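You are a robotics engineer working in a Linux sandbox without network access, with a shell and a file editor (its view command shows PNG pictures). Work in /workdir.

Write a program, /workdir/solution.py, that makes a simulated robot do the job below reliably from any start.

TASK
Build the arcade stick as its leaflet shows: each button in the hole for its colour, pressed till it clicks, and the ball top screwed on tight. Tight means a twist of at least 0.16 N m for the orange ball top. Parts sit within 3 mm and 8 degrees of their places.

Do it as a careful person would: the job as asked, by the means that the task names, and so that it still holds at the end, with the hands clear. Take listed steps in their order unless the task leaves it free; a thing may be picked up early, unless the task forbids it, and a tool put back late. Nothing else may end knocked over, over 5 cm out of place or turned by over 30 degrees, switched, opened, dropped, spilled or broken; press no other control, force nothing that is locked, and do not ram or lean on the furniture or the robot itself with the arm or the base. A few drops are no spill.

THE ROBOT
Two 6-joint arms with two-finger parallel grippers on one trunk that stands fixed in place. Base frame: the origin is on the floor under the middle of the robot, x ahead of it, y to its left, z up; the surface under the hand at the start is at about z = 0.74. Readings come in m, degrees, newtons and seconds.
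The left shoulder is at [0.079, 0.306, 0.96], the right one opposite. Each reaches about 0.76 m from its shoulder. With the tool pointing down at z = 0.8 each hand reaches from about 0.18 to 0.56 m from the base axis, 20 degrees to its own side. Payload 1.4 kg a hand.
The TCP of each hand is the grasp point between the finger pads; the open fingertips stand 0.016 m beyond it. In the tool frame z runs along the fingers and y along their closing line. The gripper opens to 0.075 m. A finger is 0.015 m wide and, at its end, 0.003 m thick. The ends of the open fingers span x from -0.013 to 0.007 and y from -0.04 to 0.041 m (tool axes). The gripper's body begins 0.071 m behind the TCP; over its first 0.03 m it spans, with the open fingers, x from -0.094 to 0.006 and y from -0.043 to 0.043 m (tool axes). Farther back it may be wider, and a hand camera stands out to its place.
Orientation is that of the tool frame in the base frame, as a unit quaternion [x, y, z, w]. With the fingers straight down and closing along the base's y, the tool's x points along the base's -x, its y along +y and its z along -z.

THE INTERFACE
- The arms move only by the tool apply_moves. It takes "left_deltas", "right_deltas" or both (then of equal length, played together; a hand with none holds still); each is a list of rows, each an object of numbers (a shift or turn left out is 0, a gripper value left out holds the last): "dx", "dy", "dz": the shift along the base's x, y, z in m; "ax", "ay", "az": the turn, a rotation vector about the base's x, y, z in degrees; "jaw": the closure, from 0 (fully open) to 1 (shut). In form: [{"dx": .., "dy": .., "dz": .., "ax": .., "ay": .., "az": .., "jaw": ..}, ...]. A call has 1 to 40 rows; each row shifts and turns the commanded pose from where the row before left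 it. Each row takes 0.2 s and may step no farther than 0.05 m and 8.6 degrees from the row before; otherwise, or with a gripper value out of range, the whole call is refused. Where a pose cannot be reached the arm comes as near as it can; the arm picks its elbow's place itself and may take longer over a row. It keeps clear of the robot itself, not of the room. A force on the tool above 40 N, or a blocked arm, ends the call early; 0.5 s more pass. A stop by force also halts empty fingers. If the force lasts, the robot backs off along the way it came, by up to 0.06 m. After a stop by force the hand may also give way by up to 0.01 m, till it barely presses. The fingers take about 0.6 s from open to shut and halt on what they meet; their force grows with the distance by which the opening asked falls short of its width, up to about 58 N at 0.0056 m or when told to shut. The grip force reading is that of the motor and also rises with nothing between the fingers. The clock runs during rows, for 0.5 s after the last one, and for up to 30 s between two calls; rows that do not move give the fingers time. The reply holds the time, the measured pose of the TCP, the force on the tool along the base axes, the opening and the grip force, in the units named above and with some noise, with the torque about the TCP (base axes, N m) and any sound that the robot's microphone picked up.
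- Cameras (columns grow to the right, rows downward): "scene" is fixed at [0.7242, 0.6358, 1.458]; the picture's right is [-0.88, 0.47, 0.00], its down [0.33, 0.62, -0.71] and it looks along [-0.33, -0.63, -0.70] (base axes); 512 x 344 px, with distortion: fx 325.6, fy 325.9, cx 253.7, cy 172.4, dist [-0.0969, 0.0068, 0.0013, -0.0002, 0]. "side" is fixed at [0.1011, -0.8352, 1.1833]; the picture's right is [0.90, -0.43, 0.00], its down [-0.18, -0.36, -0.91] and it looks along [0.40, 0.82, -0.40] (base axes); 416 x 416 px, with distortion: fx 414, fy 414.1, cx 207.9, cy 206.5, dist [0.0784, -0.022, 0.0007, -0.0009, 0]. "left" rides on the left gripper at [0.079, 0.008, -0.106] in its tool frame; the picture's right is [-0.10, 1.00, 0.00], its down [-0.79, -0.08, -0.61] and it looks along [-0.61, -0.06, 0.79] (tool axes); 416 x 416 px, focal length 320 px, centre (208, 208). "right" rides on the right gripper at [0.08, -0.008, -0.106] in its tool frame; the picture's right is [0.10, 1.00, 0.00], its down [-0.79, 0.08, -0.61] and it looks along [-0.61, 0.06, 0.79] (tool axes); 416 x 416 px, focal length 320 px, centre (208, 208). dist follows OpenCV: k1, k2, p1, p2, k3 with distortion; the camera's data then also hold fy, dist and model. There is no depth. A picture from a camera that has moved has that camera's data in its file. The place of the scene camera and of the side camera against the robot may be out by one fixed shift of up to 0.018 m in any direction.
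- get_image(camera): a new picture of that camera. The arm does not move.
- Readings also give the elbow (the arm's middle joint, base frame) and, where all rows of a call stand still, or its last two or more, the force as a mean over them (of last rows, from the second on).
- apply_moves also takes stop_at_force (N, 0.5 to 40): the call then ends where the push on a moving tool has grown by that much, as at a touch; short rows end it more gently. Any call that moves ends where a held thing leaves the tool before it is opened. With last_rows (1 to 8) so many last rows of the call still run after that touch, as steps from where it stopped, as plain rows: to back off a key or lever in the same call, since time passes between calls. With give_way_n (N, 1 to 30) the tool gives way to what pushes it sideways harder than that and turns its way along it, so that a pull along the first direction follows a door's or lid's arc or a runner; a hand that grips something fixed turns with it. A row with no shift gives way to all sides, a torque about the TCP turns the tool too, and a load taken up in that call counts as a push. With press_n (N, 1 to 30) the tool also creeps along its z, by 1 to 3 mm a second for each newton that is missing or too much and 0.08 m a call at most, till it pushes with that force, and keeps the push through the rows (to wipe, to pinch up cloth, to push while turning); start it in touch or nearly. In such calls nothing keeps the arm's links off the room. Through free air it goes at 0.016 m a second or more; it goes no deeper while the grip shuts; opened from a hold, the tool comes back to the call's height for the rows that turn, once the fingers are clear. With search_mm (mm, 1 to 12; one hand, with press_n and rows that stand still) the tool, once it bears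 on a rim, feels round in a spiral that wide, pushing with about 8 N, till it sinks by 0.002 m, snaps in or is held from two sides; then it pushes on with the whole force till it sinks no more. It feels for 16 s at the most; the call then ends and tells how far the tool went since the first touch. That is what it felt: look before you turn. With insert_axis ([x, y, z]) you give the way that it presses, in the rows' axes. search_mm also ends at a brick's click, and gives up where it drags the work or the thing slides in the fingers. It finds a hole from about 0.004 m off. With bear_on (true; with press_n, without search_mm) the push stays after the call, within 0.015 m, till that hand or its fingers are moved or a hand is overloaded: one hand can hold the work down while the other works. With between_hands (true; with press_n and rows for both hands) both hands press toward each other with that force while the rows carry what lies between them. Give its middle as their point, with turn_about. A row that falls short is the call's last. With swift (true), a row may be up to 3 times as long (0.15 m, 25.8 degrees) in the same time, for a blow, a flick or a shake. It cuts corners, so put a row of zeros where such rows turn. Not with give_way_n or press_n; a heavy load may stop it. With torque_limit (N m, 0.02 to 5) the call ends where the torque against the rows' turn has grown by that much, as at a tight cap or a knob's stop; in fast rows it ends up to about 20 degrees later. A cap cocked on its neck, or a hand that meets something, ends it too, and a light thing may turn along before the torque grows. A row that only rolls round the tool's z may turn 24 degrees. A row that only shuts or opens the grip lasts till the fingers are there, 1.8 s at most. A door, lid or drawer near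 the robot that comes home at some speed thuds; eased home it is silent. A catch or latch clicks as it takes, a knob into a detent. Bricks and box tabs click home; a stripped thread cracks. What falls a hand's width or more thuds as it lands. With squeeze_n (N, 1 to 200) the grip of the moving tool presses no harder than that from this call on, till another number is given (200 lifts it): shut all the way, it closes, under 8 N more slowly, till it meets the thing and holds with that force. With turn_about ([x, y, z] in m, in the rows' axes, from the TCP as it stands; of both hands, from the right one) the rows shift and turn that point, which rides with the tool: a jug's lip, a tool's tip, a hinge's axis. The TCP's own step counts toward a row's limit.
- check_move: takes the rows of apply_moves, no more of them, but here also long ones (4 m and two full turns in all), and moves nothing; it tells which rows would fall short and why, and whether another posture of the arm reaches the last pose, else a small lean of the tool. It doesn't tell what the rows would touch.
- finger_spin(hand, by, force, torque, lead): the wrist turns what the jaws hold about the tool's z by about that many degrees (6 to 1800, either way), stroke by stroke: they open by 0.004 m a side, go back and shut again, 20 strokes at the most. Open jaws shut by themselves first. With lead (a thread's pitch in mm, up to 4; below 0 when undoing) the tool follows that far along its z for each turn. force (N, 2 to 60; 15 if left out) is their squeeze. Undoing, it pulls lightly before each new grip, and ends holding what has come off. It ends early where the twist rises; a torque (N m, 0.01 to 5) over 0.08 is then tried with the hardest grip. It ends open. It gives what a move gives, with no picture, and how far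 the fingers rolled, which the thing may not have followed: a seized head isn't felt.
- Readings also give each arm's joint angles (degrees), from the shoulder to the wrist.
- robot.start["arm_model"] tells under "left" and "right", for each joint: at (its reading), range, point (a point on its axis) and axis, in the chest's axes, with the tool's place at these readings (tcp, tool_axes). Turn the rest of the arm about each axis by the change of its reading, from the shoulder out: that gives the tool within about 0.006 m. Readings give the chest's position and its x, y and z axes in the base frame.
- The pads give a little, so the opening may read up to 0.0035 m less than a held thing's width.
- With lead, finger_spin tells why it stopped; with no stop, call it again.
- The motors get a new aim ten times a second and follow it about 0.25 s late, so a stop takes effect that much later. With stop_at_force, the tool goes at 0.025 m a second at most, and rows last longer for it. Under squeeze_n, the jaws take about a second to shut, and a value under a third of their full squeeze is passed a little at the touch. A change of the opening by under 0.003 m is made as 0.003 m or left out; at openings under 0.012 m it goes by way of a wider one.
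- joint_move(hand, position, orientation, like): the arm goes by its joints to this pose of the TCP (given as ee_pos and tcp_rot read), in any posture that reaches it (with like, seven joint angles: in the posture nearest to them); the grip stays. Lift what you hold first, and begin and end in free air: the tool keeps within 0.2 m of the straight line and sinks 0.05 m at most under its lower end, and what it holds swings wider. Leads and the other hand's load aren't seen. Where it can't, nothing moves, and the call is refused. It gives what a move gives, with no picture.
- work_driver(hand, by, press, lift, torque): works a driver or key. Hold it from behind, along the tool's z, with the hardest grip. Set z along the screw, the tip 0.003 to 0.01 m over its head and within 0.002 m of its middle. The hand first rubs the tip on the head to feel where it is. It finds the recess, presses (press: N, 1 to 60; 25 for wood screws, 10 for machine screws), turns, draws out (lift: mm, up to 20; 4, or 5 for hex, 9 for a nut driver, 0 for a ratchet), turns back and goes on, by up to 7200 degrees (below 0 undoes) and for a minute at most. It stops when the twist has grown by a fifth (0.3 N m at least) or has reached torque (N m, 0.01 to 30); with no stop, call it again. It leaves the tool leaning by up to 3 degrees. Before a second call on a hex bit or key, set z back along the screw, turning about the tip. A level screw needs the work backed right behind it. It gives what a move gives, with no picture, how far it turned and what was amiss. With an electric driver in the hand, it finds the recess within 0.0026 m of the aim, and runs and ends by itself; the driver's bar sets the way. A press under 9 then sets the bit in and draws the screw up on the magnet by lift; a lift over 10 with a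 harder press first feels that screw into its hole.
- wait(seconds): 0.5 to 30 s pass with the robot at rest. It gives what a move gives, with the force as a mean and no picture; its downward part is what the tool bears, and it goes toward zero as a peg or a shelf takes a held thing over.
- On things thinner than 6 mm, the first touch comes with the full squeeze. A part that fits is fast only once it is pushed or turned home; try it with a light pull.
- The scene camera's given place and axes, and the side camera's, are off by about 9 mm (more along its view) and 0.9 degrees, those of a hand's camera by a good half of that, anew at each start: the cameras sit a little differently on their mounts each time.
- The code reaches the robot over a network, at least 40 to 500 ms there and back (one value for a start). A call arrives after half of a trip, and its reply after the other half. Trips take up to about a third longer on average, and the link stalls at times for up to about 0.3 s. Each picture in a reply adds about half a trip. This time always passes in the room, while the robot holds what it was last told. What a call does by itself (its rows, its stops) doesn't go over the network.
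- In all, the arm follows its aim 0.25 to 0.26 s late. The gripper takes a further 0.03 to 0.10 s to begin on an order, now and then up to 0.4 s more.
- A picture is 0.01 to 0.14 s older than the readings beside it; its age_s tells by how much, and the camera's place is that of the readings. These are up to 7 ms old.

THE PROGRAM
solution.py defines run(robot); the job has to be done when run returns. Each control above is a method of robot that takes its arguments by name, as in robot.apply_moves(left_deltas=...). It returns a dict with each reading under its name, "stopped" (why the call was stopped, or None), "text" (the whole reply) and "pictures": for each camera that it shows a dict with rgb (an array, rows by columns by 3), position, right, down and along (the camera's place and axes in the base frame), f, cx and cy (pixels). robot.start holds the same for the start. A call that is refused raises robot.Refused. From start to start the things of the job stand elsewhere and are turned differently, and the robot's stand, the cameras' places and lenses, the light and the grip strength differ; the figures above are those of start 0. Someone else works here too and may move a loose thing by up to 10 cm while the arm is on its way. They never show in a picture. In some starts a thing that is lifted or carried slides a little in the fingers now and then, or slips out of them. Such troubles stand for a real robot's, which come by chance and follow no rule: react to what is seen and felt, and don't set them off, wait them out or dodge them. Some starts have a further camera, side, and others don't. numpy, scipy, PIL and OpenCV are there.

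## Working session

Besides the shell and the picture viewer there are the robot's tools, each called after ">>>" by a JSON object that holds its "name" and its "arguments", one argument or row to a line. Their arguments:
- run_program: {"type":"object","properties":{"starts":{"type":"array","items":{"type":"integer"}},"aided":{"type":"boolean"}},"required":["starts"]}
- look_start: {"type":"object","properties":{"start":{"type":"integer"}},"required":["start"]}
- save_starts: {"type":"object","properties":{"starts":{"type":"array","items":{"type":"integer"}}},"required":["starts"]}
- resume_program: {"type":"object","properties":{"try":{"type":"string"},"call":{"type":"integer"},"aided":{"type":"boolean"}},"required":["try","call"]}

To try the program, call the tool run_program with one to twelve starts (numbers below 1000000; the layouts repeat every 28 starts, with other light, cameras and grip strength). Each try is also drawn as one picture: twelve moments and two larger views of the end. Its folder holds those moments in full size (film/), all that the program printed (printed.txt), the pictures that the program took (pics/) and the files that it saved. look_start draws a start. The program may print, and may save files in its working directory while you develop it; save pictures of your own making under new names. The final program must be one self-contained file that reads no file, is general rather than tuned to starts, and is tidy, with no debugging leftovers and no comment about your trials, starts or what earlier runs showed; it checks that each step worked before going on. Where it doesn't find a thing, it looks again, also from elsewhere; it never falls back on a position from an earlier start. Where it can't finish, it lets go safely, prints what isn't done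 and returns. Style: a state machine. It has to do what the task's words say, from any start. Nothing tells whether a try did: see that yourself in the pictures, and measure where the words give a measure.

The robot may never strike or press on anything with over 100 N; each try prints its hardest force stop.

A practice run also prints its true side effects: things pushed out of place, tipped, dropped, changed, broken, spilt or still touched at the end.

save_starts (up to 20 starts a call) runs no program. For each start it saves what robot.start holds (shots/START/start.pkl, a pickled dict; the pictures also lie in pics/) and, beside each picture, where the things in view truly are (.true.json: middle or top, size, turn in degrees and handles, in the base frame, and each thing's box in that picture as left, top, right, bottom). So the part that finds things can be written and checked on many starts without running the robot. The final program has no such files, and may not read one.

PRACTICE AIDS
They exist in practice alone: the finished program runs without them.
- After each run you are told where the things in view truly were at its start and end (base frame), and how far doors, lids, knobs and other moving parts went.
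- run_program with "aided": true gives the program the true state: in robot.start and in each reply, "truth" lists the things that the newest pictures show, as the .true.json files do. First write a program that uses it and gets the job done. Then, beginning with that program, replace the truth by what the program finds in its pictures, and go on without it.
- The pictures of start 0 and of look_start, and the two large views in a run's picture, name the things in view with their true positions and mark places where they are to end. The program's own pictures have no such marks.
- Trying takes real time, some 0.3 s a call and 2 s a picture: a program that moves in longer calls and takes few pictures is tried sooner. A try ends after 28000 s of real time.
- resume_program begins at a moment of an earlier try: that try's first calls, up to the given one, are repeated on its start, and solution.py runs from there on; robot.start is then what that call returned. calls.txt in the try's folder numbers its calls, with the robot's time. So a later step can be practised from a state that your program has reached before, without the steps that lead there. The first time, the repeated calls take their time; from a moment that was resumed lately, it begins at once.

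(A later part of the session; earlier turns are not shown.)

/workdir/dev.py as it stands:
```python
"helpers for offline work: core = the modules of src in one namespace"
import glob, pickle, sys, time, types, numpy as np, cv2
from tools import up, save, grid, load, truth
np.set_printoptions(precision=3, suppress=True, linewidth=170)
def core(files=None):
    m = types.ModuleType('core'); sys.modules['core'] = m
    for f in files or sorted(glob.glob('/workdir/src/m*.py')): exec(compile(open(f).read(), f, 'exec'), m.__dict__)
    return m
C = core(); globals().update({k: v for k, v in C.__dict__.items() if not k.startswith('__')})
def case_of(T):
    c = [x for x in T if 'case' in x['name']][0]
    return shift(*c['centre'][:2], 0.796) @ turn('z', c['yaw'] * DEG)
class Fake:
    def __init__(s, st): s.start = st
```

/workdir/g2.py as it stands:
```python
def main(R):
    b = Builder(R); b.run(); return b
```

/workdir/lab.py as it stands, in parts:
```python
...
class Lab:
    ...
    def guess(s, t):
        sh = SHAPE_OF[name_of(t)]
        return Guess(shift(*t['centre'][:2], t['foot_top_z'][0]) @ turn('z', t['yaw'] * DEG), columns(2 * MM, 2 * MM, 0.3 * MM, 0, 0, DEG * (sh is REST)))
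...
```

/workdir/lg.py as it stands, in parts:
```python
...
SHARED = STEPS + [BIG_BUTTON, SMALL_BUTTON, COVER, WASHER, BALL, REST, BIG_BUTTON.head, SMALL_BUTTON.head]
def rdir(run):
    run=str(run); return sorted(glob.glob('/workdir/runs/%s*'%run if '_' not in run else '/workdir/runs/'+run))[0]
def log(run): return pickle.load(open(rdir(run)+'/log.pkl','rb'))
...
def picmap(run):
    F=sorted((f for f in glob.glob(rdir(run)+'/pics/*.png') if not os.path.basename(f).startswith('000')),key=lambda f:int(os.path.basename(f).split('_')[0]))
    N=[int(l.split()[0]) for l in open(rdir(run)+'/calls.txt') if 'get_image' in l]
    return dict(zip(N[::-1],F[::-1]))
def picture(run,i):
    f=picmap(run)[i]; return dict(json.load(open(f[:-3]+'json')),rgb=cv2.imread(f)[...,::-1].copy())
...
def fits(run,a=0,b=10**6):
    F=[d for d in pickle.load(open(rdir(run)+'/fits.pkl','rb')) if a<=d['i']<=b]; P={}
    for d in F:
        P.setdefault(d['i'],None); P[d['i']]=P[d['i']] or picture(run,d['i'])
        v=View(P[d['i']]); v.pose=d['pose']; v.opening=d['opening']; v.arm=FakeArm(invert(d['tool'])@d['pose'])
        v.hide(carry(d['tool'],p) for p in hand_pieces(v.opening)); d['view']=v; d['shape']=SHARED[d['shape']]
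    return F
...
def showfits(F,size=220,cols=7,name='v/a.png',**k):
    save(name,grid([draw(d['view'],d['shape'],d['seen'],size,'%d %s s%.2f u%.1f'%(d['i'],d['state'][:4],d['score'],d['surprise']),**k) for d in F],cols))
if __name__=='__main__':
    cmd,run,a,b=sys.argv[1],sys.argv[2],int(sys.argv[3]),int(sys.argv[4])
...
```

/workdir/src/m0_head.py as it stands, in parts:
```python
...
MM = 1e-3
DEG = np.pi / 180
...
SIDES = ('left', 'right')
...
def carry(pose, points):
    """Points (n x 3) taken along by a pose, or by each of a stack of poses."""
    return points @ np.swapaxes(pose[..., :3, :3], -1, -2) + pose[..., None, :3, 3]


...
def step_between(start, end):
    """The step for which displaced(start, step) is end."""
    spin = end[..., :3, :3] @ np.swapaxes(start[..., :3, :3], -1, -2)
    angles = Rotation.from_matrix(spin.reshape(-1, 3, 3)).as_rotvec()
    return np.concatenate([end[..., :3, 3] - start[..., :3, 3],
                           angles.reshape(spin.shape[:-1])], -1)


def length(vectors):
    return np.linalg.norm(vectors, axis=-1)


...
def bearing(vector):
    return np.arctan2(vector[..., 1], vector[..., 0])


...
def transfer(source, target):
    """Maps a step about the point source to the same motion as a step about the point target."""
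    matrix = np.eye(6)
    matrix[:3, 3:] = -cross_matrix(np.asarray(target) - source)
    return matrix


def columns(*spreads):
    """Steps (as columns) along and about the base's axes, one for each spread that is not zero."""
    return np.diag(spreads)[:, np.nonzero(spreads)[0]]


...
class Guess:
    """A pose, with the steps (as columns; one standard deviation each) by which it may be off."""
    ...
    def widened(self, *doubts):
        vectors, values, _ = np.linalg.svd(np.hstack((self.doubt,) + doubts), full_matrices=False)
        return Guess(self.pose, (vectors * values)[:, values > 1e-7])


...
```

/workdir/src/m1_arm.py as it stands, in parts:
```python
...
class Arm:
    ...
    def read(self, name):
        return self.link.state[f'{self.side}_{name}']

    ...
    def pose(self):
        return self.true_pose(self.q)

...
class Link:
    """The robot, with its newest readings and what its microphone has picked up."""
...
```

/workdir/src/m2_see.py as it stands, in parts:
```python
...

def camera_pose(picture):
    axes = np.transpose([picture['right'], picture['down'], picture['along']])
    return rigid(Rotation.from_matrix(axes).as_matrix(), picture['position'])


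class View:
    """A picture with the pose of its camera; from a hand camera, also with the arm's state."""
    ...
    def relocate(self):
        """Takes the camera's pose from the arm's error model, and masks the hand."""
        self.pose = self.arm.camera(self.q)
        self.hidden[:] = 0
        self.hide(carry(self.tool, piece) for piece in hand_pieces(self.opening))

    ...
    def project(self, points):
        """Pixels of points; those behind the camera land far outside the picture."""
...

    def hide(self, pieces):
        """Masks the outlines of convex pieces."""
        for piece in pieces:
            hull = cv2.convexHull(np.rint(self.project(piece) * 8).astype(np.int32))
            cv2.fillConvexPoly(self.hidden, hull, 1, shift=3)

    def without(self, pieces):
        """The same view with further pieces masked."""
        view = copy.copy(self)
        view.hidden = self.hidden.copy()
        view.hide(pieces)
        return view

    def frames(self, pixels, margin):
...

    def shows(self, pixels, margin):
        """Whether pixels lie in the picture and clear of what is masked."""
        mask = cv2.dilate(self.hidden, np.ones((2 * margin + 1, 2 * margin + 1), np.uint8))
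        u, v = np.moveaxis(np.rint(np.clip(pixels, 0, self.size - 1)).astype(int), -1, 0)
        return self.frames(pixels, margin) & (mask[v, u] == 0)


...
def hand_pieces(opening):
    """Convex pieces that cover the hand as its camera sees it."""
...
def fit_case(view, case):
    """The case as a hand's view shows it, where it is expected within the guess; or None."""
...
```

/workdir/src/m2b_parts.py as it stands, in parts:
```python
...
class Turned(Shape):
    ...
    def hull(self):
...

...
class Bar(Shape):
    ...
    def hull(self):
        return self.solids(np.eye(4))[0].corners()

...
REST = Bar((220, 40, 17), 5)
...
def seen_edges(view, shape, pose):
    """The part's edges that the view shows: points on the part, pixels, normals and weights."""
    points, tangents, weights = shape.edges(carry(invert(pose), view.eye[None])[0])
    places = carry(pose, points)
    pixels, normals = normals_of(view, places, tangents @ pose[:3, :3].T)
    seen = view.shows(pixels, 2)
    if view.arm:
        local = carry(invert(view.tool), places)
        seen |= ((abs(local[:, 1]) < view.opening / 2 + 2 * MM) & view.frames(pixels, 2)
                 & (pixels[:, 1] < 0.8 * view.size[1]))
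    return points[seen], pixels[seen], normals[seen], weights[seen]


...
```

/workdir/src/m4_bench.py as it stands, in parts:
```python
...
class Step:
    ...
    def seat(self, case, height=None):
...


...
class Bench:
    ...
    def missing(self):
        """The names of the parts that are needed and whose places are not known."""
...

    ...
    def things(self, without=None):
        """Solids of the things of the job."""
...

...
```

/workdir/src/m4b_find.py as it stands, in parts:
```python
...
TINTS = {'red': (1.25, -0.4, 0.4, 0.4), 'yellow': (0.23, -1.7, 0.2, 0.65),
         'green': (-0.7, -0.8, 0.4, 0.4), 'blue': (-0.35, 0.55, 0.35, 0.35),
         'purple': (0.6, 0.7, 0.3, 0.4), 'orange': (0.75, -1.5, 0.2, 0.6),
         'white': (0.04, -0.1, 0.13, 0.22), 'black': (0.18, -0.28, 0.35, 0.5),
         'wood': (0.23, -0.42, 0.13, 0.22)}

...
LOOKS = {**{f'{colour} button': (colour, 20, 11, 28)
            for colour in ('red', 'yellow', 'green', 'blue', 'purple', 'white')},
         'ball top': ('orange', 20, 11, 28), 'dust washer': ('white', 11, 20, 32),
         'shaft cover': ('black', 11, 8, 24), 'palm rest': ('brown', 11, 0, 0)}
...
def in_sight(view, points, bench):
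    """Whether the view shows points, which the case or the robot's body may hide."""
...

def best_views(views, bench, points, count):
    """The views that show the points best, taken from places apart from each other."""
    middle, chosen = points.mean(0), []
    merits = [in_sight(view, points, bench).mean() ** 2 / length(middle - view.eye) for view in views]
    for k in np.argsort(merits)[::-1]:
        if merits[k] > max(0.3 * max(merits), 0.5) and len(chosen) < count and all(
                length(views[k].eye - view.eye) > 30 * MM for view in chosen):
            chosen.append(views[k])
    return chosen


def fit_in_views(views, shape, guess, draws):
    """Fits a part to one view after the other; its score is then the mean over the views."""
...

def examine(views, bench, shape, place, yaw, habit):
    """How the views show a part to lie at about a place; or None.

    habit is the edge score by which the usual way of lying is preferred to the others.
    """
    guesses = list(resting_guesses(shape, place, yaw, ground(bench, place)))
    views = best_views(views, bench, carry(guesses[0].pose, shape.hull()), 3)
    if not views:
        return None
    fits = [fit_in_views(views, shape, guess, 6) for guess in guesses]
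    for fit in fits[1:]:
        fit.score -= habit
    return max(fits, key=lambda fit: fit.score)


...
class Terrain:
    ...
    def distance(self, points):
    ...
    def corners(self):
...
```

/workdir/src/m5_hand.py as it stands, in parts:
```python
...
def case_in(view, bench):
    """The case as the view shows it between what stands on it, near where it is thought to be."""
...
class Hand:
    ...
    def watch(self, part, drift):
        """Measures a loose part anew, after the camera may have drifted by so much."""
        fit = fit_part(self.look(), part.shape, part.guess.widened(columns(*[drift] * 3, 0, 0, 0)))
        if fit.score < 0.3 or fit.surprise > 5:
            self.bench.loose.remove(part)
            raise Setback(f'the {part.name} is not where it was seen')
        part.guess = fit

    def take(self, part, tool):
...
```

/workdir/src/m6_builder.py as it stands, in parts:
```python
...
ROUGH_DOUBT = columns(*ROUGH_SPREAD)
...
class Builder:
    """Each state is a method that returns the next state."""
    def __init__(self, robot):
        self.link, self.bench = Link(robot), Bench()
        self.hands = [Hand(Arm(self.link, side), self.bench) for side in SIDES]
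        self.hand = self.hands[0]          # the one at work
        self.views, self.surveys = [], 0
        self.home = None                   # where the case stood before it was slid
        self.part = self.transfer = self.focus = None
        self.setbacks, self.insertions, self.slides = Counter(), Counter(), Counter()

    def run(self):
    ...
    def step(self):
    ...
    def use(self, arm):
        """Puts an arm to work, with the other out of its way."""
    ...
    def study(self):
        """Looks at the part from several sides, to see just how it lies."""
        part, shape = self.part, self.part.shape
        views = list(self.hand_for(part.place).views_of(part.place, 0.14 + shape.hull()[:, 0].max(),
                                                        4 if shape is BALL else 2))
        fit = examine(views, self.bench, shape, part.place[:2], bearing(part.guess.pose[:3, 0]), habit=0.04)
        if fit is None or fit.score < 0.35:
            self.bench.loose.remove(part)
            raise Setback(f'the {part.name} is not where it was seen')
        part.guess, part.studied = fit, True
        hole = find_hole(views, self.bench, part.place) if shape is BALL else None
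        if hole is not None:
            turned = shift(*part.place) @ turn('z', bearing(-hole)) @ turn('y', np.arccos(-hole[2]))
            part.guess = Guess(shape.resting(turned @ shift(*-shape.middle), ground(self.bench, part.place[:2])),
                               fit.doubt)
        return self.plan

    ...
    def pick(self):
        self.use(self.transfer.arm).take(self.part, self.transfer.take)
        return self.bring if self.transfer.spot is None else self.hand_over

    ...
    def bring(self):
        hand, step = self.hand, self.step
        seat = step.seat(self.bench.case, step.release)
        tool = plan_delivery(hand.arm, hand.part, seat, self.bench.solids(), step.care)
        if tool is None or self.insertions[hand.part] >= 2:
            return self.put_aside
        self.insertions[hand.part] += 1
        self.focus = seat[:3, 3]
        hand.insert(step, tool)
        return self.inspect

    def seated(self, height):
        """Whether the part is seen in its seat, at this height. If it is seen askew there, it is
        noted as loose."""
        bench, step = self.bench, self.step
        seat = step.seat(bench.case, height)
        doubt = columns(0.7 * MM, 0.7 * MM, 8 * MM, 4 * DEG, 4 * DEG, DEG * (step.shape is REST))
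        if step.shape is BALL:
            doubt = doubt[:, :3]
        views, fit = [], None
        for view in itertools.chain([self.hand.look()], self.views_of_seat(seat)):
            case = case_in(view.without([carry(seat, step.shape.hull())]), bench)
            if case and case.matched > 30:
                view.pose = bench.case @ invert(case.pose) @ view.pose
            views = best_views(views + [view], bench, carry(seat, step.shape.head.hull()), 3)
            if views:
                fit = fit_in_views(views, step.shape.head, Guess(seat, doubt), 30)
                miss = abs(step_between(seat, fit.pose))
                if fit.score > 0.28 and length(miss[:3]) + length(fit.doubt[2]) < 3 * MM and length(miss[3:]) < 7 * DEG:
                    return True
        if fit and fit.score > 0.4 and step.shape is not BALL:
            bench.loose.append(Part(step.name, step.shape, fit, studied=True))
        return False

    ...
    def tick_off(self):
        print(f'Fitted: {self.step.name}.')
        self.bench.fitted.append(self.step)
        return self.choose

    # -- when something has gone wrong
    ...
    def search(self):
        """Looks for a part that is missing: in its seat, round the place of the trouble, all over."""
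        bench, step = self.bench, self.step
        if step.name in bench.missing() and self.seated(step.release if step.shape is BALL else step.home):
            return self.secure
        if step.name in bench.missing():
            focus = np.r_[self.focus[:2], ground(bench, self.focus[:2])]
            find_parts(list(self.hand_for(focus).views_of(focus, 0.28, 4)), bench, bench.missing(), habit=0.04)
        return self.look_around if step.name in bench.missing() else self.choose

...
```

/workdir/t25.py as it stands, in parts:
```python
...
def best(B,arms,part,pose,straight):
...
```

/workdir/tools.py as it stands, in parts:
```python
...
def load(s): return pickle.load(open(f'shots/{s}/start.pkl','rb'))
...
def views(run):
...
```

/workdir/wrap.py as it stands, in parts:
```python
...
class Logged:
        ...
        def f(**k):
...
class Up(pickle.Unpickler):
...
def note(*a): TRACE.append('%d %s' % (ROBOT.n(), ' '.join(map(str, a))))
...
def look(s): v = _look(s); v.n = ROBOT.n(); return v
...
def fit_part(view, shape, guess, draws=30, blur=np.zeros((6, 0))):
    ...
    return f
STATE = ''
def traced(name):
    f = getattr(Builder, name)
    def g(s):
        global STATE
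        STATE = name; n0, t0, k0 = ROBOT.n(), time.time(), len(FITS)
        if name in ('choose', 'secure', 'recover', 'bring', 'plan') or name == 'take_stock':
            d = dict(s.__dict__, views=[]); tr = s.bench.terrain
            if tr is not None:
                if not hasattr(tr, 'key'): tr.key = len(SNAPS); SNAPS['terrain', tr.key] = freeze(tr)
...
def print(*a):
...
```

View /workdir/v/a.png

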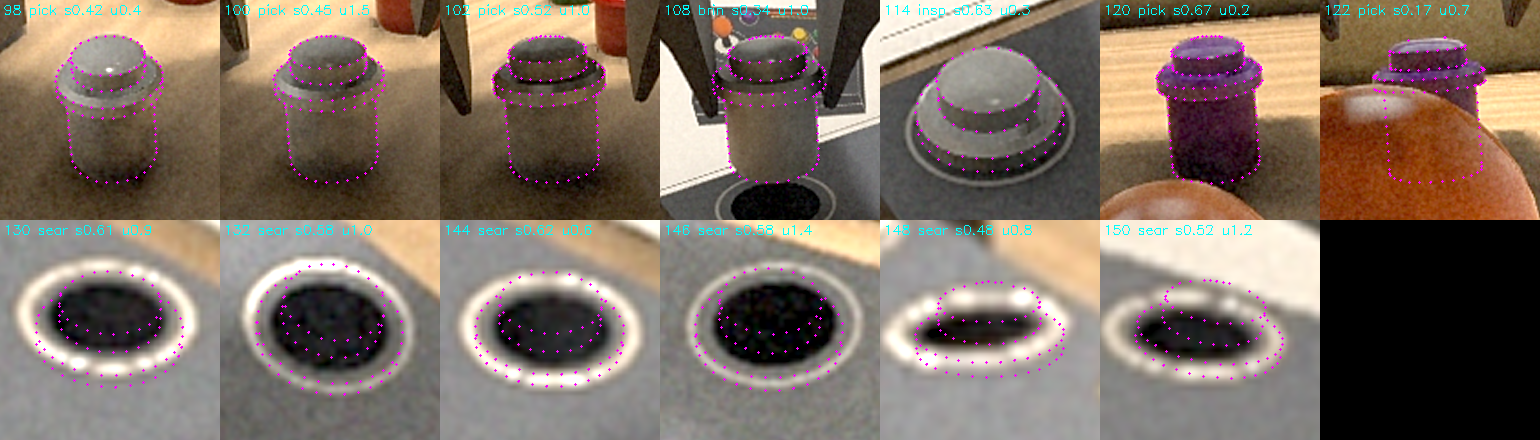

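```bash
cd /workdir; cat > ed.py <<'E'
def sub(p, *pairs):
    p='/workdir/src/'+p if '/' not in p and p.startswith('m') else p
    s=open(p).read()
    for a,b in pairs:
        assert s.count(a)==1,(p,a,s.count(a))
        s=s.replace(a,b)
    open(p,'w').write(s)
E
python3 - <<'E'
from ed import sub
sub('m2_see.py',
("""        self.hide(carry(self.tool, piece) for piece in hand_pieces(self.opening))""","""        self.hide((carry(self.tool, piece) for piece in hand_pieces(self.opening)), BY_HAND)"""),
("""    def hide(self, pieces):""","""    def hide(self, pieces, mark):"""),
("cv2.fillConvexPoly(self.hidden, hull, 1, shift=3)","cv2.fillConvexPoly(self.hidden, hull, mark, shift=3)"),
("        view.hide(pieces)\n","        view.hide(pieces, BY_THING)\n"),
("""    def shows(self, pixels, margin):
        \"\"\"Whether pixels lie in the picture and clear of what is masked.\"\"\"
""","""    def shows(self, pixels, margin, mark=BY_HAND):
        \"\"\"Whether pixels lie in the picture and clear of what is masked, from that mark on.\"\"\"
"""),
("(mask[v, u] == 0)","(mask[v, u] < mark)"),
("""def camera_pose(picture):""","""BY_HAND, BY_THING = 1, 2       # marks for what is hidden in a picture


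def camera_pose(picture):"""))
sub('m2b_parts.py',
("& view.frames(pixels, 2)\n","& view.shows(pixels, 2, BY_THING)\n"))
sub('m4b_find.py',
("""def best_views(views, bench, points, count):
    \"\"\"The views that show the points best, taken from places apart from each other.\"\"\"
    middle, chosen = points.mean(0), []
    merits = [in_sight(view, points, bench).mean() ** 2 / length(middle - view.eye) for view in views]
    for k in np.argsort(merits)[::-1]:
        if merits[k] > max(0.3 * max(merits), 0.5) and len(chosen) < count and all(
                length(views[k].eye - view.eye) > 30 * MM for view in chosen):
            chosen.append(views[k])
    return chosen
""","""def unobstructed(view, bench, points, part=None):
    \"\"\"The view with those things masked that stand between it and the points of a part.\"\"\"
    points = points[::len(points) // 24 + 1]
    way = points[:, None] + (view.eye - points)[:, None] * np.linspace(0.12, 1, 30)[:, None] ** 1.5
    return view.without(solid.corners() for solid in bench.things(part)
                        if solid.distance(way).min() < 0 < solid.distance(points).mean())


def best_views(views, bench, points, count, part=None):
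    \"\"\"The views that show the points of a part best, taken from places apart from each other.\"\"\"
    middle, chosen = points.mean(0), []
    merits = [in_sight(view, points, bench).mean() ** 2 / length(middle - view.eye) for view in views]
    for k in np.argsort(merits)[::-1]:
        if merits[k] > max(0.3 * max(merits), 0.5) and len(chosen) < count and all(
                length(views[k].eye - view.eye) > 30 * MM for view in chosen):
            view = unobstructed(views[k], bench, points, part)
            chosen += [view] * bool(view.shows(view.project(points), 2, BY_THING).mean() > 0.5)
    return chosen


def has_colour(view, points, colour):
    \"\"\"Whether the view shows the colour, rather than the grey of the case, within the points.\"\"\"
    inside = cv2.fillConvexPoly(0 * view.hidden, cv2.convexHull(np.int32(view.project(points))), 1)
    around = cv2.dilate(inside, np.ones((25, 25))) - inside
    inside, around = (view.rgb[mask > view.hidden] for mask in (inside, around))
    if not len(inside) or not len(around):
        return False
    logs = np.log(np.median(inside, 0) + 8)
    contrast = logs.mean() - np.log(np.percentile(around, 30) + 8)
    if colour in ('white', 'black'):
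        return contrast > 0 if colour == 'white' else contrast < -0.15
    own, grey = (length(logs[::2] - logs[1] - TINTS[name][:2]) for name in (colour, 'white'))
    return own < 1.4 * grey
"""),
("'wood': (0.23, -0.42, 0.13, 0.22)}","'wood': (0.23, -0.42, 0.13, 0.22), 'brown': (0.5, -0.45, 0.2, 0.25)}"),
("def examine(views, bench, shape, place, yaw, habit):","def examine(views, bench, shape, place, yaw, habit, part=None):"),
("shape.hull()), 3)\n","shape.hull()), 3, part)\n"))
sub('m5_hand.py',
("""        fit = fit_part(self.look(), part.shape, part.guess.widened(columns(*[drift] * 3, 0, 0, 0)))
""","""        points = carry(part.guess.pose, part.shape.hull())
        view = unobstructed(self.look(), self.bench, points, part)
        part.guess = part.guess.widened(columns(*[drift] * 3, 0, 0, 0))
        if part.shape is not REST and view.shows(view.project(points), 2, BY_THING).mean() < 0.6:
            return
        fit = fit_part(view, part.shape, part.guess)
"""))
sub('m6_builder.py',
("bearing(part.guess.pose[:3, 0]), habit=0.04)","bearing(part.guess.pose[:3, 0]), 0.04, part)"),
("""            if views:
                fit = fit_in_views(views, step.shape.head, Guess(seat, doubt), 30)
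                miss = abs(step_between(seat, fit.pose))
                if fit.score > 0.28 and""","""            if views:
                fit = fit_in_views(views, step.shape.head, Guess(seat, doubt), 30)
                fit.score *= has_colour(views[0], carry(fit.seen, step.shape.head.hull()), LOOKS[step.name][0])
                miss = abs(step_between(seat, fit.pose))
                if fit.score > 0.28 and"""),
("""        if step.name in bench.missing() and self.seated(""","""        if self.touched and step.name in bench.missing() and self.seated("""),
("""        self.use(self.transfer.arm).take(self.part, self.transfer.take)
""","""        self.use(self.transfer.arm).take(self.part, self.transfer.take)
"""),
("""        self.focus = seat[:3, 3]
        hand.insert""","""        self.focus, self.touched = seat[:3, 3], True
        hand.insert"""),
("""        self.bench.fitted.append(self.step)
""","""        self.bench.fitted.append(self.step)
        self.touched = False
"""),
("""        self.part = self.transfer = self.focus = None
""","""        self.part = self.transfer = self.focus = None
        self.touched = False               # whether the step's part has been brought to its seat
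"""))
s=open('wrap.py').read()
s=s.replace("STATE = ''\n","""STATE = ''
_has = has_colour
def has_colour(view, points, colour):
    r = _has(view, points, colour)
    inside = cv2.fillConvexPoly(0 * view.hidden, cv2.convexHull(np.int32(view.project(points))), 1); around = cv2.dilate(inside, np.ones((25, 25))) - inside
    inside, around = (view.rgb[mask > view.hidden] for mask in (inside, around))
    if len(inside) and len(around): logs = np.log(np.median(inside, 0) + 8); note('   colour', colour, r, (logs[::2] - logs[1]).round(2), '%.2f' % (logs.mean() - np.log(np.percentile(around, 30) + 8)))
    return r
""")
open('wrap.py','w').write(s)
E
grep -n "\.hide(" src/*.py; sh gb.sh g2.py; echo ok
```

```text
src/m2_see.py:33:        self.hide((carry(self.tool, piece) for piece in hand_pieces(self.opening)), BY_HAND)
src/m2_see.py:77:        view.hide(pieces, BY_THING)
ok
```

>>> {"name": "run_program", "arguments": {
  "starts": [0],
  "aided": true
}}

```text
start 0: the program ran to its end; ended at 3149 s after 1319 calls; force stops 0; side effects: none; picture: runs/026_start0/film.png
truly, at the start (base frame, m): grey arcade stick case middle [0.509, -0.104, 0.789], turned -93.0 degrees; black shaft cover middle [0.661, 0.073, 0.755], turned -107.0 degrees; white dust washer middle [0.583, 0.175, 0.755], turned -90.0 degrees; wooden palm rest middle [0.439, 0.281, 0.748], turned -1.0 degrees; red arcade button middle [0.356, -0.301, 0.756], turned 46.0 degrees; yellow arcade button middle [0.593, 0.372, 0.756], turned -7.0 degrees; green arcade button middle [0.417, -0.379, 0.756], turned -136.0 degrees; blue arcade button middle [0.417, -0.476, 0.756], turned 83.0 degrees; green arcade button middle [0.295, 0.099, 0.756], turned -25.0 degrees; blue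 arcade button middle [0.604, -0.377, 0.756], turned -157.0 degrees; red arcade button middle [0.512, -0.377, 0.756], turned -20.0 degrees; yellow arcade button middle [0.398, 0.125, 0.756], turned -175.0 degrees; small white arcade button middle [0.344, -0.201, 0.756], turned 179.0 degrees; small purple arcade button middle [0.748, 0.136, 0.756], turned -99.0 degrees; orange ball top middle [0.664, 0.144, 0.756], turned -2.0 degrees; black pickup middle [0.43, -0.54, 0.757], turned -90.0 degrees
truly, at the end (base frame, m): grey arcade stick case middle [0.509, -0.104, 0.789], turned -93.0 degrees; black shaft cover middle [0.661, 0.073, 0.755], turned -107.0 degrees; white dust washer middle [0.583, 0.175, 0.755], turned -90.0 degrees; wooden palm rest middle [0.439, 0.281, 0.748], turned -1.0 degrees; red arcade button middle [0.531, -0.101, 0.791], turned -38.0 degrees; yellow arcade button middle [0.593, 0.372, 0.756], turned -7.0 degrees; green arcade button middle [0.539, -0.183, 0.791], turned 161.0 degrees; blue arcade button middle [0.499, -0.14, 0.792], turned 79.0 degrees; green arcade button middle [0.489, -0.098, 0.791], turned -137.0 degrees; blue arcade button middle [0.528, -0.224, 0.791], turned 28.0 degrees; red arcade button middle [0.512, -0.377, 0.756], turned -20.0 degrees; yellow arcade button middle [0.541, -0.142, 0.791], turned -31.0 degrees; small white arcade button middle [0.593, 0.016, 0.791], turned -151.0 degrees; small purple arcade button middle [0.589, -0.049, 0.791], turned -159.0 degrees; orange ball top middle [0.664, 0.144, 0.756], turned -2.0 degrees; black pickup middle [0.43, -0.54, 0.757], turned -90.0 degrees
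Setback: the yellow button is not in its seat.
Setback: the yellow button is not in its seat.
Setback: the blue button is not in its seat.
Setback: the green button is not in its seat.
Setback: the green button is not in its seat.
Setback: the blue button is not in its seat.
Setback: the fingers have missed the blue button.
Setback: the blue button is not where it was seen.
Setback: the blue button is not to be seen.
Setback: the blue button is not to be seen.
Setback: the blue button is not to be seen.
Setback: the case is not to be seen.
Setback: the case is not to be seen.
Setback: the case is not to be seen.
Setback: the blue button is not to be seen.
Not done: blue button, red button, yellow button, shaft cover, dust washer, ball top, palm rest.
calls 1317 clock 3149 real 1156 setbacks {3: 2, 5: 1, 6: 2, 7: 10} off: ['red button 86/0', 'yellow button 96/0', 'shaft cover 166/0', 'dust washer 197/0', 'ball top 223/0', 'palm rest 385/0']; worst of the rest 1.2
```

```bash
cd /workdir; sed -n 4,135p runs/026_start0/trace.txt | cut -c1-130 | grep -v "choose 0s  $" | awk '!/colour/ || NR<45'
```

```text
96-96 choose 0s  === white button 
96-96 plan 1s  left cost 7.2 lean 35 direct
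96-105 pick 6s 0.43/0.3 0.43/1.4 0.54/1.4 
105-113 bring 5s 0.32/0.9 
114    colour white True [ 0.03 -0.09] 0.75
113-114 inspect 0s 0.67/1.7 
114-118 press 2s  
118-118 choose 0s  === purple button 
118-118 plan 5s  left cost 15.0 lean 55 direct
118-127 pick 4s 0.61/1.2 0.40/0.6 
127-135 bring 5s 0.44/1.1 
136    colour purple True [0.57 0.78] -0.21
135-136 inspect 1s 0.53/0.7 
136-143 press 6s  
143-143 choose 0s  === red button 
143-143 plan 1s  right cost 3.9 lean 5 direct
143-152 pick 5s 0.82/0.4 0.79/0.7 0.80/1.4 
152-160 bring 6s 0.71/1.3 
161    colour red True [ 1.42 -0.24] 0.84
160-161 inspect 1s 0.83/0.8 
161-165 press 3s  
165-165 choose 0s  === yellow button 
165-165 plan 1s  right cost 4.9 lean 20 direct
165-174 pick 4s 0.52/0.2 0.47/0.8 0.31/1.9 
174-182 bring 5s 0.46/3.2 
183    colour yellow True [ 0.21 -1.29] 0.24
185    colour yellow True [ 0.19 -0.93] 0.06
187    colour yellow True [ 0.17 -0.99] -0.09
189    colour yellow True [ 0.17 -0.99] -0.09
182-189 inspect 6s 0.65/1.6 0.62/1.6 0.80/2.2 0.65/1.6 0.62/1.6 0.80/2.2 SETBACK the yellow button is not in its seat
189-194 recover 2s  
194-194 choose 0s  === yellow button 
194-194 plan 1s  right cost 12.0 lean 1 direct
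194-203 pick 4s  
203-219 bring 13s 0.68/0.8 0.67/0.9 
220    colour yellow True [ 0.24 -1.7 ] 1.17
222    colour yellow True [ 0.25 -1.76] 0.97
224    colour yellow True [ 0.21 -1.59] 0.93
227    colour yellow True [ 0.23 -1.9 ] 1.21
219-227 inspect 6s 0.81/1.9 0.72/2.4 0.68/1.6 0.81/1.9 0.72/2.4 0.74/3.1 SETBACK the yellow button is not in its seat
227-232 recover 2s  
232-232 choose 0s  === yellow button 
232-232 plan 1s  right cost 11.5 lean 2 direct
232-241 pick 4s  
241-252 bring 9s 0.77/2.7 
252-253 inspect 0s 0.84/0.7 
253-257 press 3s  
257-257 choose 0s  === green button 
257-257 plan 1s  right cost 3.1 lean 0 direct
257-266 pick 4s 0.76/1.0 0.75/1.7 0.70/2.7 
266-276 bring 9s 0.57/1.4 
276-277 inspect 1s 0.80/0.9 
277-281 press 3s  
281-281 choose 0s  === blue button 
281-281 plan 1s  right cost 4.7 lean 20 direct
281-290 pick 4s 0.73/0.9 0.71/0.5 0.57/1.7 
290-306 bring 15s 0.45/2.5 0.41/2.7 
306-314 inspect 6s 0.72/1.8 0.72/1.8 0.85/0.8 0.72/1.8 0.85/0.8 0.74/2.8 SETBACK the blue button is not in its seat
314-323 recover 5s  
323-323 choose 0s  === blue button 
323-323 plan 1s  right cost 9.5 lean 3 direct
323-332 pick 4s  
332-340 bring 6s 0.39/2.3 
340-341 inspect 0s 0.78/0.7 
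341-345 press 3s  
345-345 choose 0s  === green button 
345-345 plan 1s  right cost 2.8 lean 0 direct
345-354 pick 5s 0.41/0.3 0.36/0.7 0.36/1.6 
354-362 bring 5s 0.56/2.3 
362-369 inspect 6s 0.65/1.4 0.76/1.1 0.65/2.1 0.65/1.4 0.76/1.1 0.89/0.8 SETBACK the green button is not in its seat
369-374 recover 2s  
374-374 choose 0s  === green button 
374-374 plan 1s  right cost 11.0 lean 8 direct
374-383 pick 4s  
383-391 bring 5s 0.31/2.9 
391-398 inspect 5s 0.61/2.5 0.69/1.3 0.62/3.4 0.61/2.5 0.69/1.3 0.56/3.9 SETBACK the green button is not in its seat
398-403 recover 2s  
403-406 search 2s 0.73/0.7 0.63/0.8 0.73/1.0 
406-410 press 3s  
410-410 choose 0s  === blue button 
410-410 plan 1s  right cost 2.6 lean 0 direct
410-419 pick 5s 0.78/0.7 0.78/0.8 0.78/1.2 
419-427 bring 6s 0.65/0.8 
427-434 inspect 6s 0.80/2.1 0.61/2.0 0.59/3.8 0.80/2.1 0.61/2.0 0.59/3.8 SETBACK the blue button is not in its seat
434-441 recover 4s  
441-441 choose 0s  === blue button 
441-441 plan 2s  right cost 6.9 lean 2 direct
441-449 pick 4s  SETBACK the fingers have missed the blue button
449-461 recover 8s  
461-519 look_around 30s  
519-546 find_case 69s  
546-561 calibrate 12s  
561-561 choose 0s  === blue button 
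561-566 study 7s 0.31/1.5 0.31/1.7 0.20/1.9 0.21/2.6 0.25/3.0 0.24/3.1 SETBACK the blue button is not where it was seen
566-578 recover 9s  
578-635 look_around 25s  
635-647 find_case 11s  
647-663 calibrate 13s  
663-663 choose 0s  === blue button SETBACK the blue button is not to be seen
663-676 recover 12s  
676-733 look_around 24s  
733-740 find_case 6s  
740-754 calibrate 11s  
754-754 choose 0s  === blue button SETBACK the blue button is not to be seen
754-768 recover 11s  
768-826 look_around 24s  
826-856 find_case 73s  
856-872 calibrate 11s  
872-872 choose 0s  === blue button SETBACK the blue button is not to be seen
872-886 recover 10s  
886-944 look_around 24s  
```

```bash
cd /workdir; python3 - <<'E'
from lg import *
F=fits('026',174,450); L=log('026'); best={}
for d in F:
    if d['state'] in('bring','inspect') and d['i'] not in best: best[d['i']]=d
S=[best[i] for i in sorted(best) if i in (177,183,185,220,222,284,293,307,309,357,363,365,386,392,394,422,428,430,432,434,253) ]
showfits(S[:21])
for i in (183,220,307,363,392,428,253):
    d=best[i]; T=[t for t in L[i][2]['truth'] if 'button' in t['name'] and length(np.array(t['centre'][:2])-d['fit'][:2,3])<0.02]
    print(i,np.round(step_between(d['guess'][0],d['fit'])*np.repeat([1e3,1/DEG],3),1),'dz doubt %.1f'%(1e3*length(d['doubt'][2])),[(t['centre'],t['tilt']) for t in T])
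E
python3 lg.py calls 026 175 182;python3 lg.py calls 026 420 427
```

```text
175 r 20 d [ 148.9 -258.3   30.1]  p [ 541.2 -143.4  856.7] F [3.0, 0.3, -0.3] Tz 0.01 w 31.1
176 r 7 d [ -0.3  -1.1 -16.3]  p [ 541.3 -145.3  840.6] F [-0.7, 0.9, -0.5] Tz 0.02 w 31.1
177 get_image
178 r 10 d [ -1.5  -1.7 -22.9]  p [ 540.2 -145.8  818.3] F [0.1, -0.8, 1.5] Tz -0.02 w 31.1
179 r 2 d [-0.4 -1.2 -0.6]  p [ 540.4 -146.6  815.9] F [-0.6, 0.2, 0.2] Tz 0.02 w 31.1
180 r 1 d [1.7 1.9 2.3]  p [ 540.3 -145.8  816.1] F [-1.2, -0.6, -0.5] Tz 0.01 w 31.1
181 r 1 d [0. 0. 0.] jaw 0.39 p [ 540.8 -145.7  816.7] F [0.4, 0.5, 0.2] Tz 0.01 w 46.3
182 r 6 d [ 0.5  0.9 50.8]  p [ 539.2 -146.7  861.7] F [-2.0, 0.1, -1.7] Tz -0.02 w 46.3
420 r 30 d [ 80.9 333.9  30.6]  p [ 498.7 -143.2  850.2] F [1.0, 0.3, -0.7] Tz 0.01 w 31.5
421 r 5 d [  0.1   1.4 -11. ]  p [ 499.4 -141.1  842.1] F [2.4, 0.6, -0.5] Tz 0.0 w 31.5
422 get_image
423 r 10 d [ -1.1   1.9 -24.5]  p [ 499.  -139.7  820.2] F [0.2, 0.5, -0.2] Tz 0.01 w 31.5
424 r 2 d [-0.7  0.5 -2.6]  p [ 498.8 -139.2  816. ] F [1.4, -0.2, 0.6] Tz 0.02 w 31.5
425 r 1 d [ 1.6 -1.2  1.9]  p [ 499.1 -139.7  816.3] F [0.0, 0.6, 0.4] Tz -0.04 w 31.5
426 r 1 d [0. 0. 0.] jaw 0.39 p [ 498.9 -139.6  815.7] F [0.2, 0.0, 0.0] Tz 0.02 w 46.4
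427 r 6 d [ 0.2 -0.4 49.7]  p [ 498.4 -140.1  862.7] F [1.5, 0.9, -0.4] Tz -0.01 w 46.4Traceback (most recent call last):
  File "<stdin>", line 2, in <module>
  File "/workdir/lg.py", line 31, in fits
    v.hide(carry(d['tool'],p) for p in hand_pieces(v.opening)); d['view']=v; d['shape']=SHARED[d['shape']]
    ~~~~~~^^^^^^^^^^^^^^^^^^^^^^^^^^^^^^^^^^^^^^^^^^^^^^^^^^^^
TypeError: View.hide() missing 1 required positional argument: 'mark'
```

View /workdir/v/a.png

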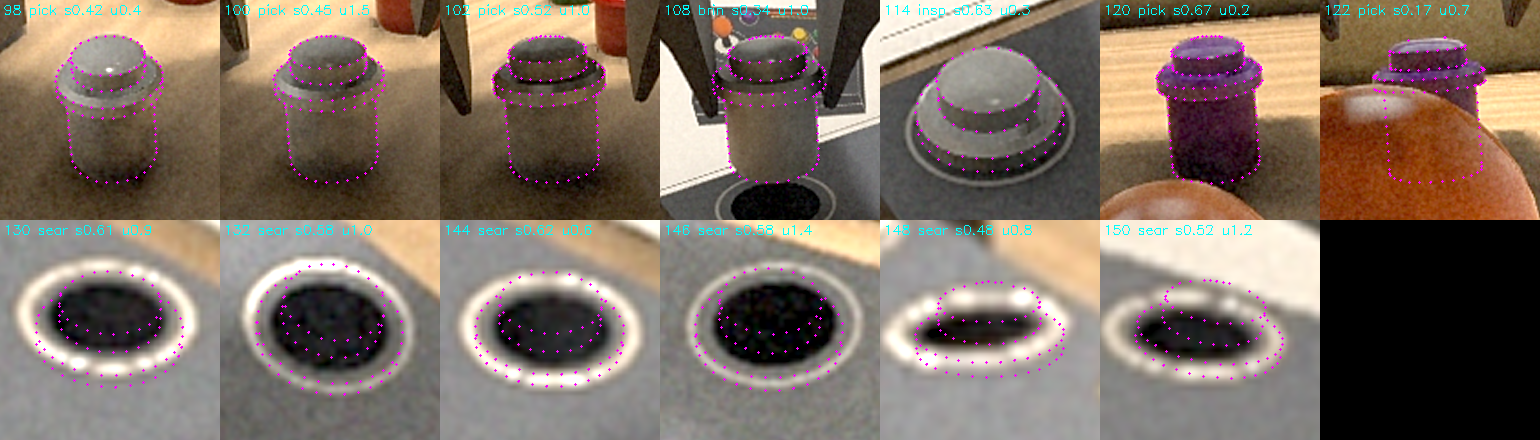

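```bash
cd /workdir; sed -i "s/v.hide(carry(d\['tool'\],p) for p in hand_pieces(v.opening));/v.hide((carry(d['tool'],p) for p in hand_pieces(v.opening)),1);/" lg.py; rm v/a.png; python3 - <<'E'
from lg import *
F=fits('026',174,450); L=log('026'); best={}
for d in F:
    if d['state'] in('bring','inspect') and d['i'] not in best: best[d['i']]=d
S=[best[i] for i in sorted(best) if i in (177,183,185,220,222,284,293,307,309,357,363,365,386,392,394,422,428,430,432,434,253) ]
showfits(S[:21])
for i in (183,220,307,363,392,428,253):
    d=best[i]; T=[t for t in L[i][2]['truth'] if 'button' in t['name'] and length(np.array(t['centre'][:2])-d['fit'][:2,3])<0.02]
    print(i,np.round(step_between(d['guess'][0],d['fit'])*np.repeat([1e3,1/DEG],3),1),'dz doubt %.1f'%(1e3*length(d['doubt'][2])),[(t['centre'],t['tilt']) for t in T])
E
```

```text
183 [-0.1 -0.2  9.3 -1.9 -4.4  0. ] dz doubt 1.2 [([0.541, -0.142, 0.792], 0)]
220 [-0.   0.1  8.7  4.2  1.6 -0. ] dz doubt 1.5 [([0.541, -0.142, 0.792], 0)]
307 [-0.1 -0.1  6.6 -3.4 -1.4 -0. ] dz doubt 1.2 [([0.529, -0.224, 0.792], 0)]
363 [-0.1  0.   7.2  0.6  2.6 -0. ] dz doubt 1.5 [([0.489, -0.098, 0.792], 0)]
392 [-0.  -0.   2.9 -1.2  0.4 -0. ] dz doubt 1.5 [([0.489, -0.098, 0.792], 0)]
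428 [-0.1  0.   9.9  1.   3.5  0. ] dz doubt 1.4 [([0.499, -0.14, 0.792], 0)]
253 [ 0.  -0.  -0.6 -1.9 -0.7  0. ] dz doubt 1.5 [([0.541, -0.143, 0.792], 0)]
```

View /workdir/v/a.png

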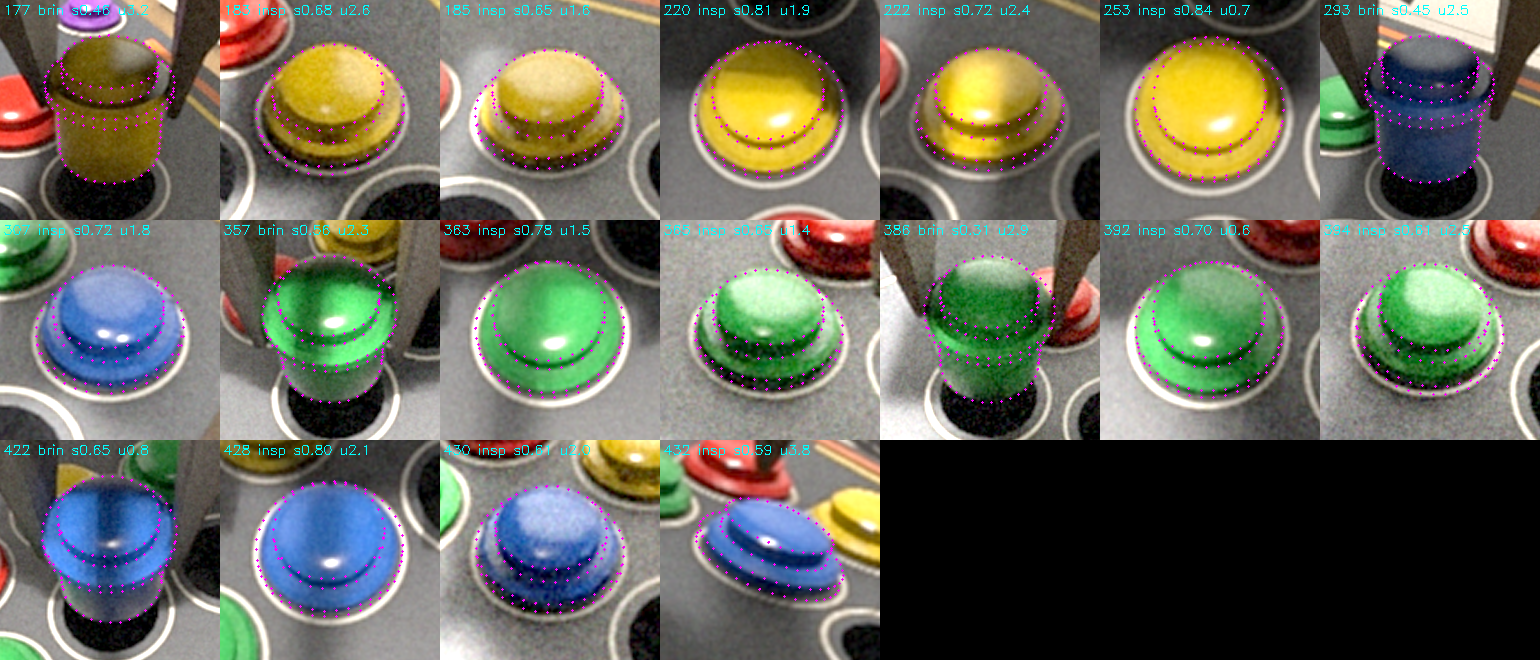

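```bash
cd /workdir; cat >> lg.py <<'E'
import io
class Up(pickle.Unpickler):
    def persistent_load(s,k): return s.link if k=='link' else getattr(C,k) if isinstance(k,str) else SHARED[k]
def thaw(b,link): u=Up(io.BytesIO(b)); u.link=link; return u.load()
def snap(run,call):
    "the builder at the last snapshot at or before the call"
    S=pickle.load(open(rdir(run)+'/snaps.pkl','rb')); L=log(run); link=Link(Fake(L[0][2]))
    key=[k for k in S if k[0]!='terrain' and k[0]<=call][-1]
    for x in L[1:key[0]+1]: link.state.update(x[2])
    b=Builder.__new__(Builder); b.__dict__.update(thaw(S[key],link))
    if b.bench.terrain is not None: b.bench.terrain=thaw(S['terrain',b.bench.terrain],link)
    b.L,b.run_name=L,run; return b
def view_at(b,i):
    side=b.L[i][1]['camera']
    for x in b.L[1:i]: b.link.state.update(x[2])
    v=View(picture(b.run_name,i),b.hands[SIDES.index(side)].arm); v.n=i; return v
E
python3 - <<'E'
import re
s=open('/workdir/lg.py').read(); i=s.index("if __name__=="); j=s.index("import io\n")
open('/workdir/lg.py','w').write(s[:i]+s[j:]+s[i:j])
E
python3 - <<'E'
from lg import *
b=snap('026',449); B=b.bench
for i in [i for i in picmap('026') if 449<i<462 or 520<i<545][::-1]:
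    if b.L[i][1]['camera'] not in SIDES: continue
    v=view_at(b,i); f=case_in(v,B); g=fit_case(v,Guess(B.case,ROUGH_DOUBT))
    print(i,v.arm.side,'%.2f'%length(v.eye-B.case[:3,3]),f and (f.matched,f.sought,round(f.share,2),(step_between(B.case,f.pose)[:3]*1e3).round(1)),g and (g.matched,g.sought,(step_between(B.case,g.pose)[:3]*1e3).round(1)))
E
```

```text
454 right 0.30 (119, 121, 0.98, array([-0.6,  1.6, -0. ])) (289, 357, array([-0.5,  1.6,  0.1]))
456 right 0.32 (89, 92, 0.97, array([ 0.1,  0.6, -0.6])) (285, 377, array([-0.2,  0.5, -0.4]))
459 right 0.25 (99, 100, 0.99, array([ 0.9, -0.4, -1.1])) (198, 261, array([ 0.9, -0.5, -0.9]))
461 right 0.26 (131, 134, 0.98, array([0.5, 2.5, 0.1])) (294, 363, array([0.5, 2.5, 0.2]))
524 right 0.26 (141, 141, 1.0, array([-0.6,  1.7, -0.1])) (309, 365, array([-0.6,  1.7, -0.1]))
526 right 0.29 (143, 144, 0.99, array([ 0.9,  0.6, -0.3])) (266, 344, array([ 0.9,  0.5, -0.2]))
528 right 0.30 (88, 89, 0.99, array([-0.6,  2.2, -0.4])) (276, 366, array([-0.7,  2.1, -0.4]))
530 right 0.32 (113, 113, 1.0, array([-0. ,  0.9, -0.3])) (296, 380, array([-0.1,  0.9, -0.2]))
532 right 0.27 (120, 121, 0.99, array([-0.2,  0. , -0.1])) (285, 347, array([-0.2,  0. , -0.1]))
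534 right 0.34 (63, 72, 0.88, array([-0.4,  0.9, -0.3])) (264, 369, array([-0.6,  0.8, -0.2]))
536 right 0.28 (141, 143, 0.99, array([1. , 1.9, 0.4])) (314, 334, array([0.9, 1.8, 0.5]))
538 right 0.27 (112, 114, 0.98, array([-0.3, -0.7, -0.5])) (241, 311, array([-0.3, -0.8, -0.4]))
540 right 0.24 (87, 91, 0.96, array([0.2, 0.4, 0.5])) (218, 266, array([0.1, 0.3, 0.7]))
542 right 0.27 (129, 131, 0.98, array([ 0.2,  2.5, -0.1])) (308, 377, array([ 0.2,  2.4, -0.1]))
544 right 0.24 (75, 76, 0.99, array([ 0.6,  1.1, -0.1])) (170, 213, array([0.7, 0.7, 0. ]))
```

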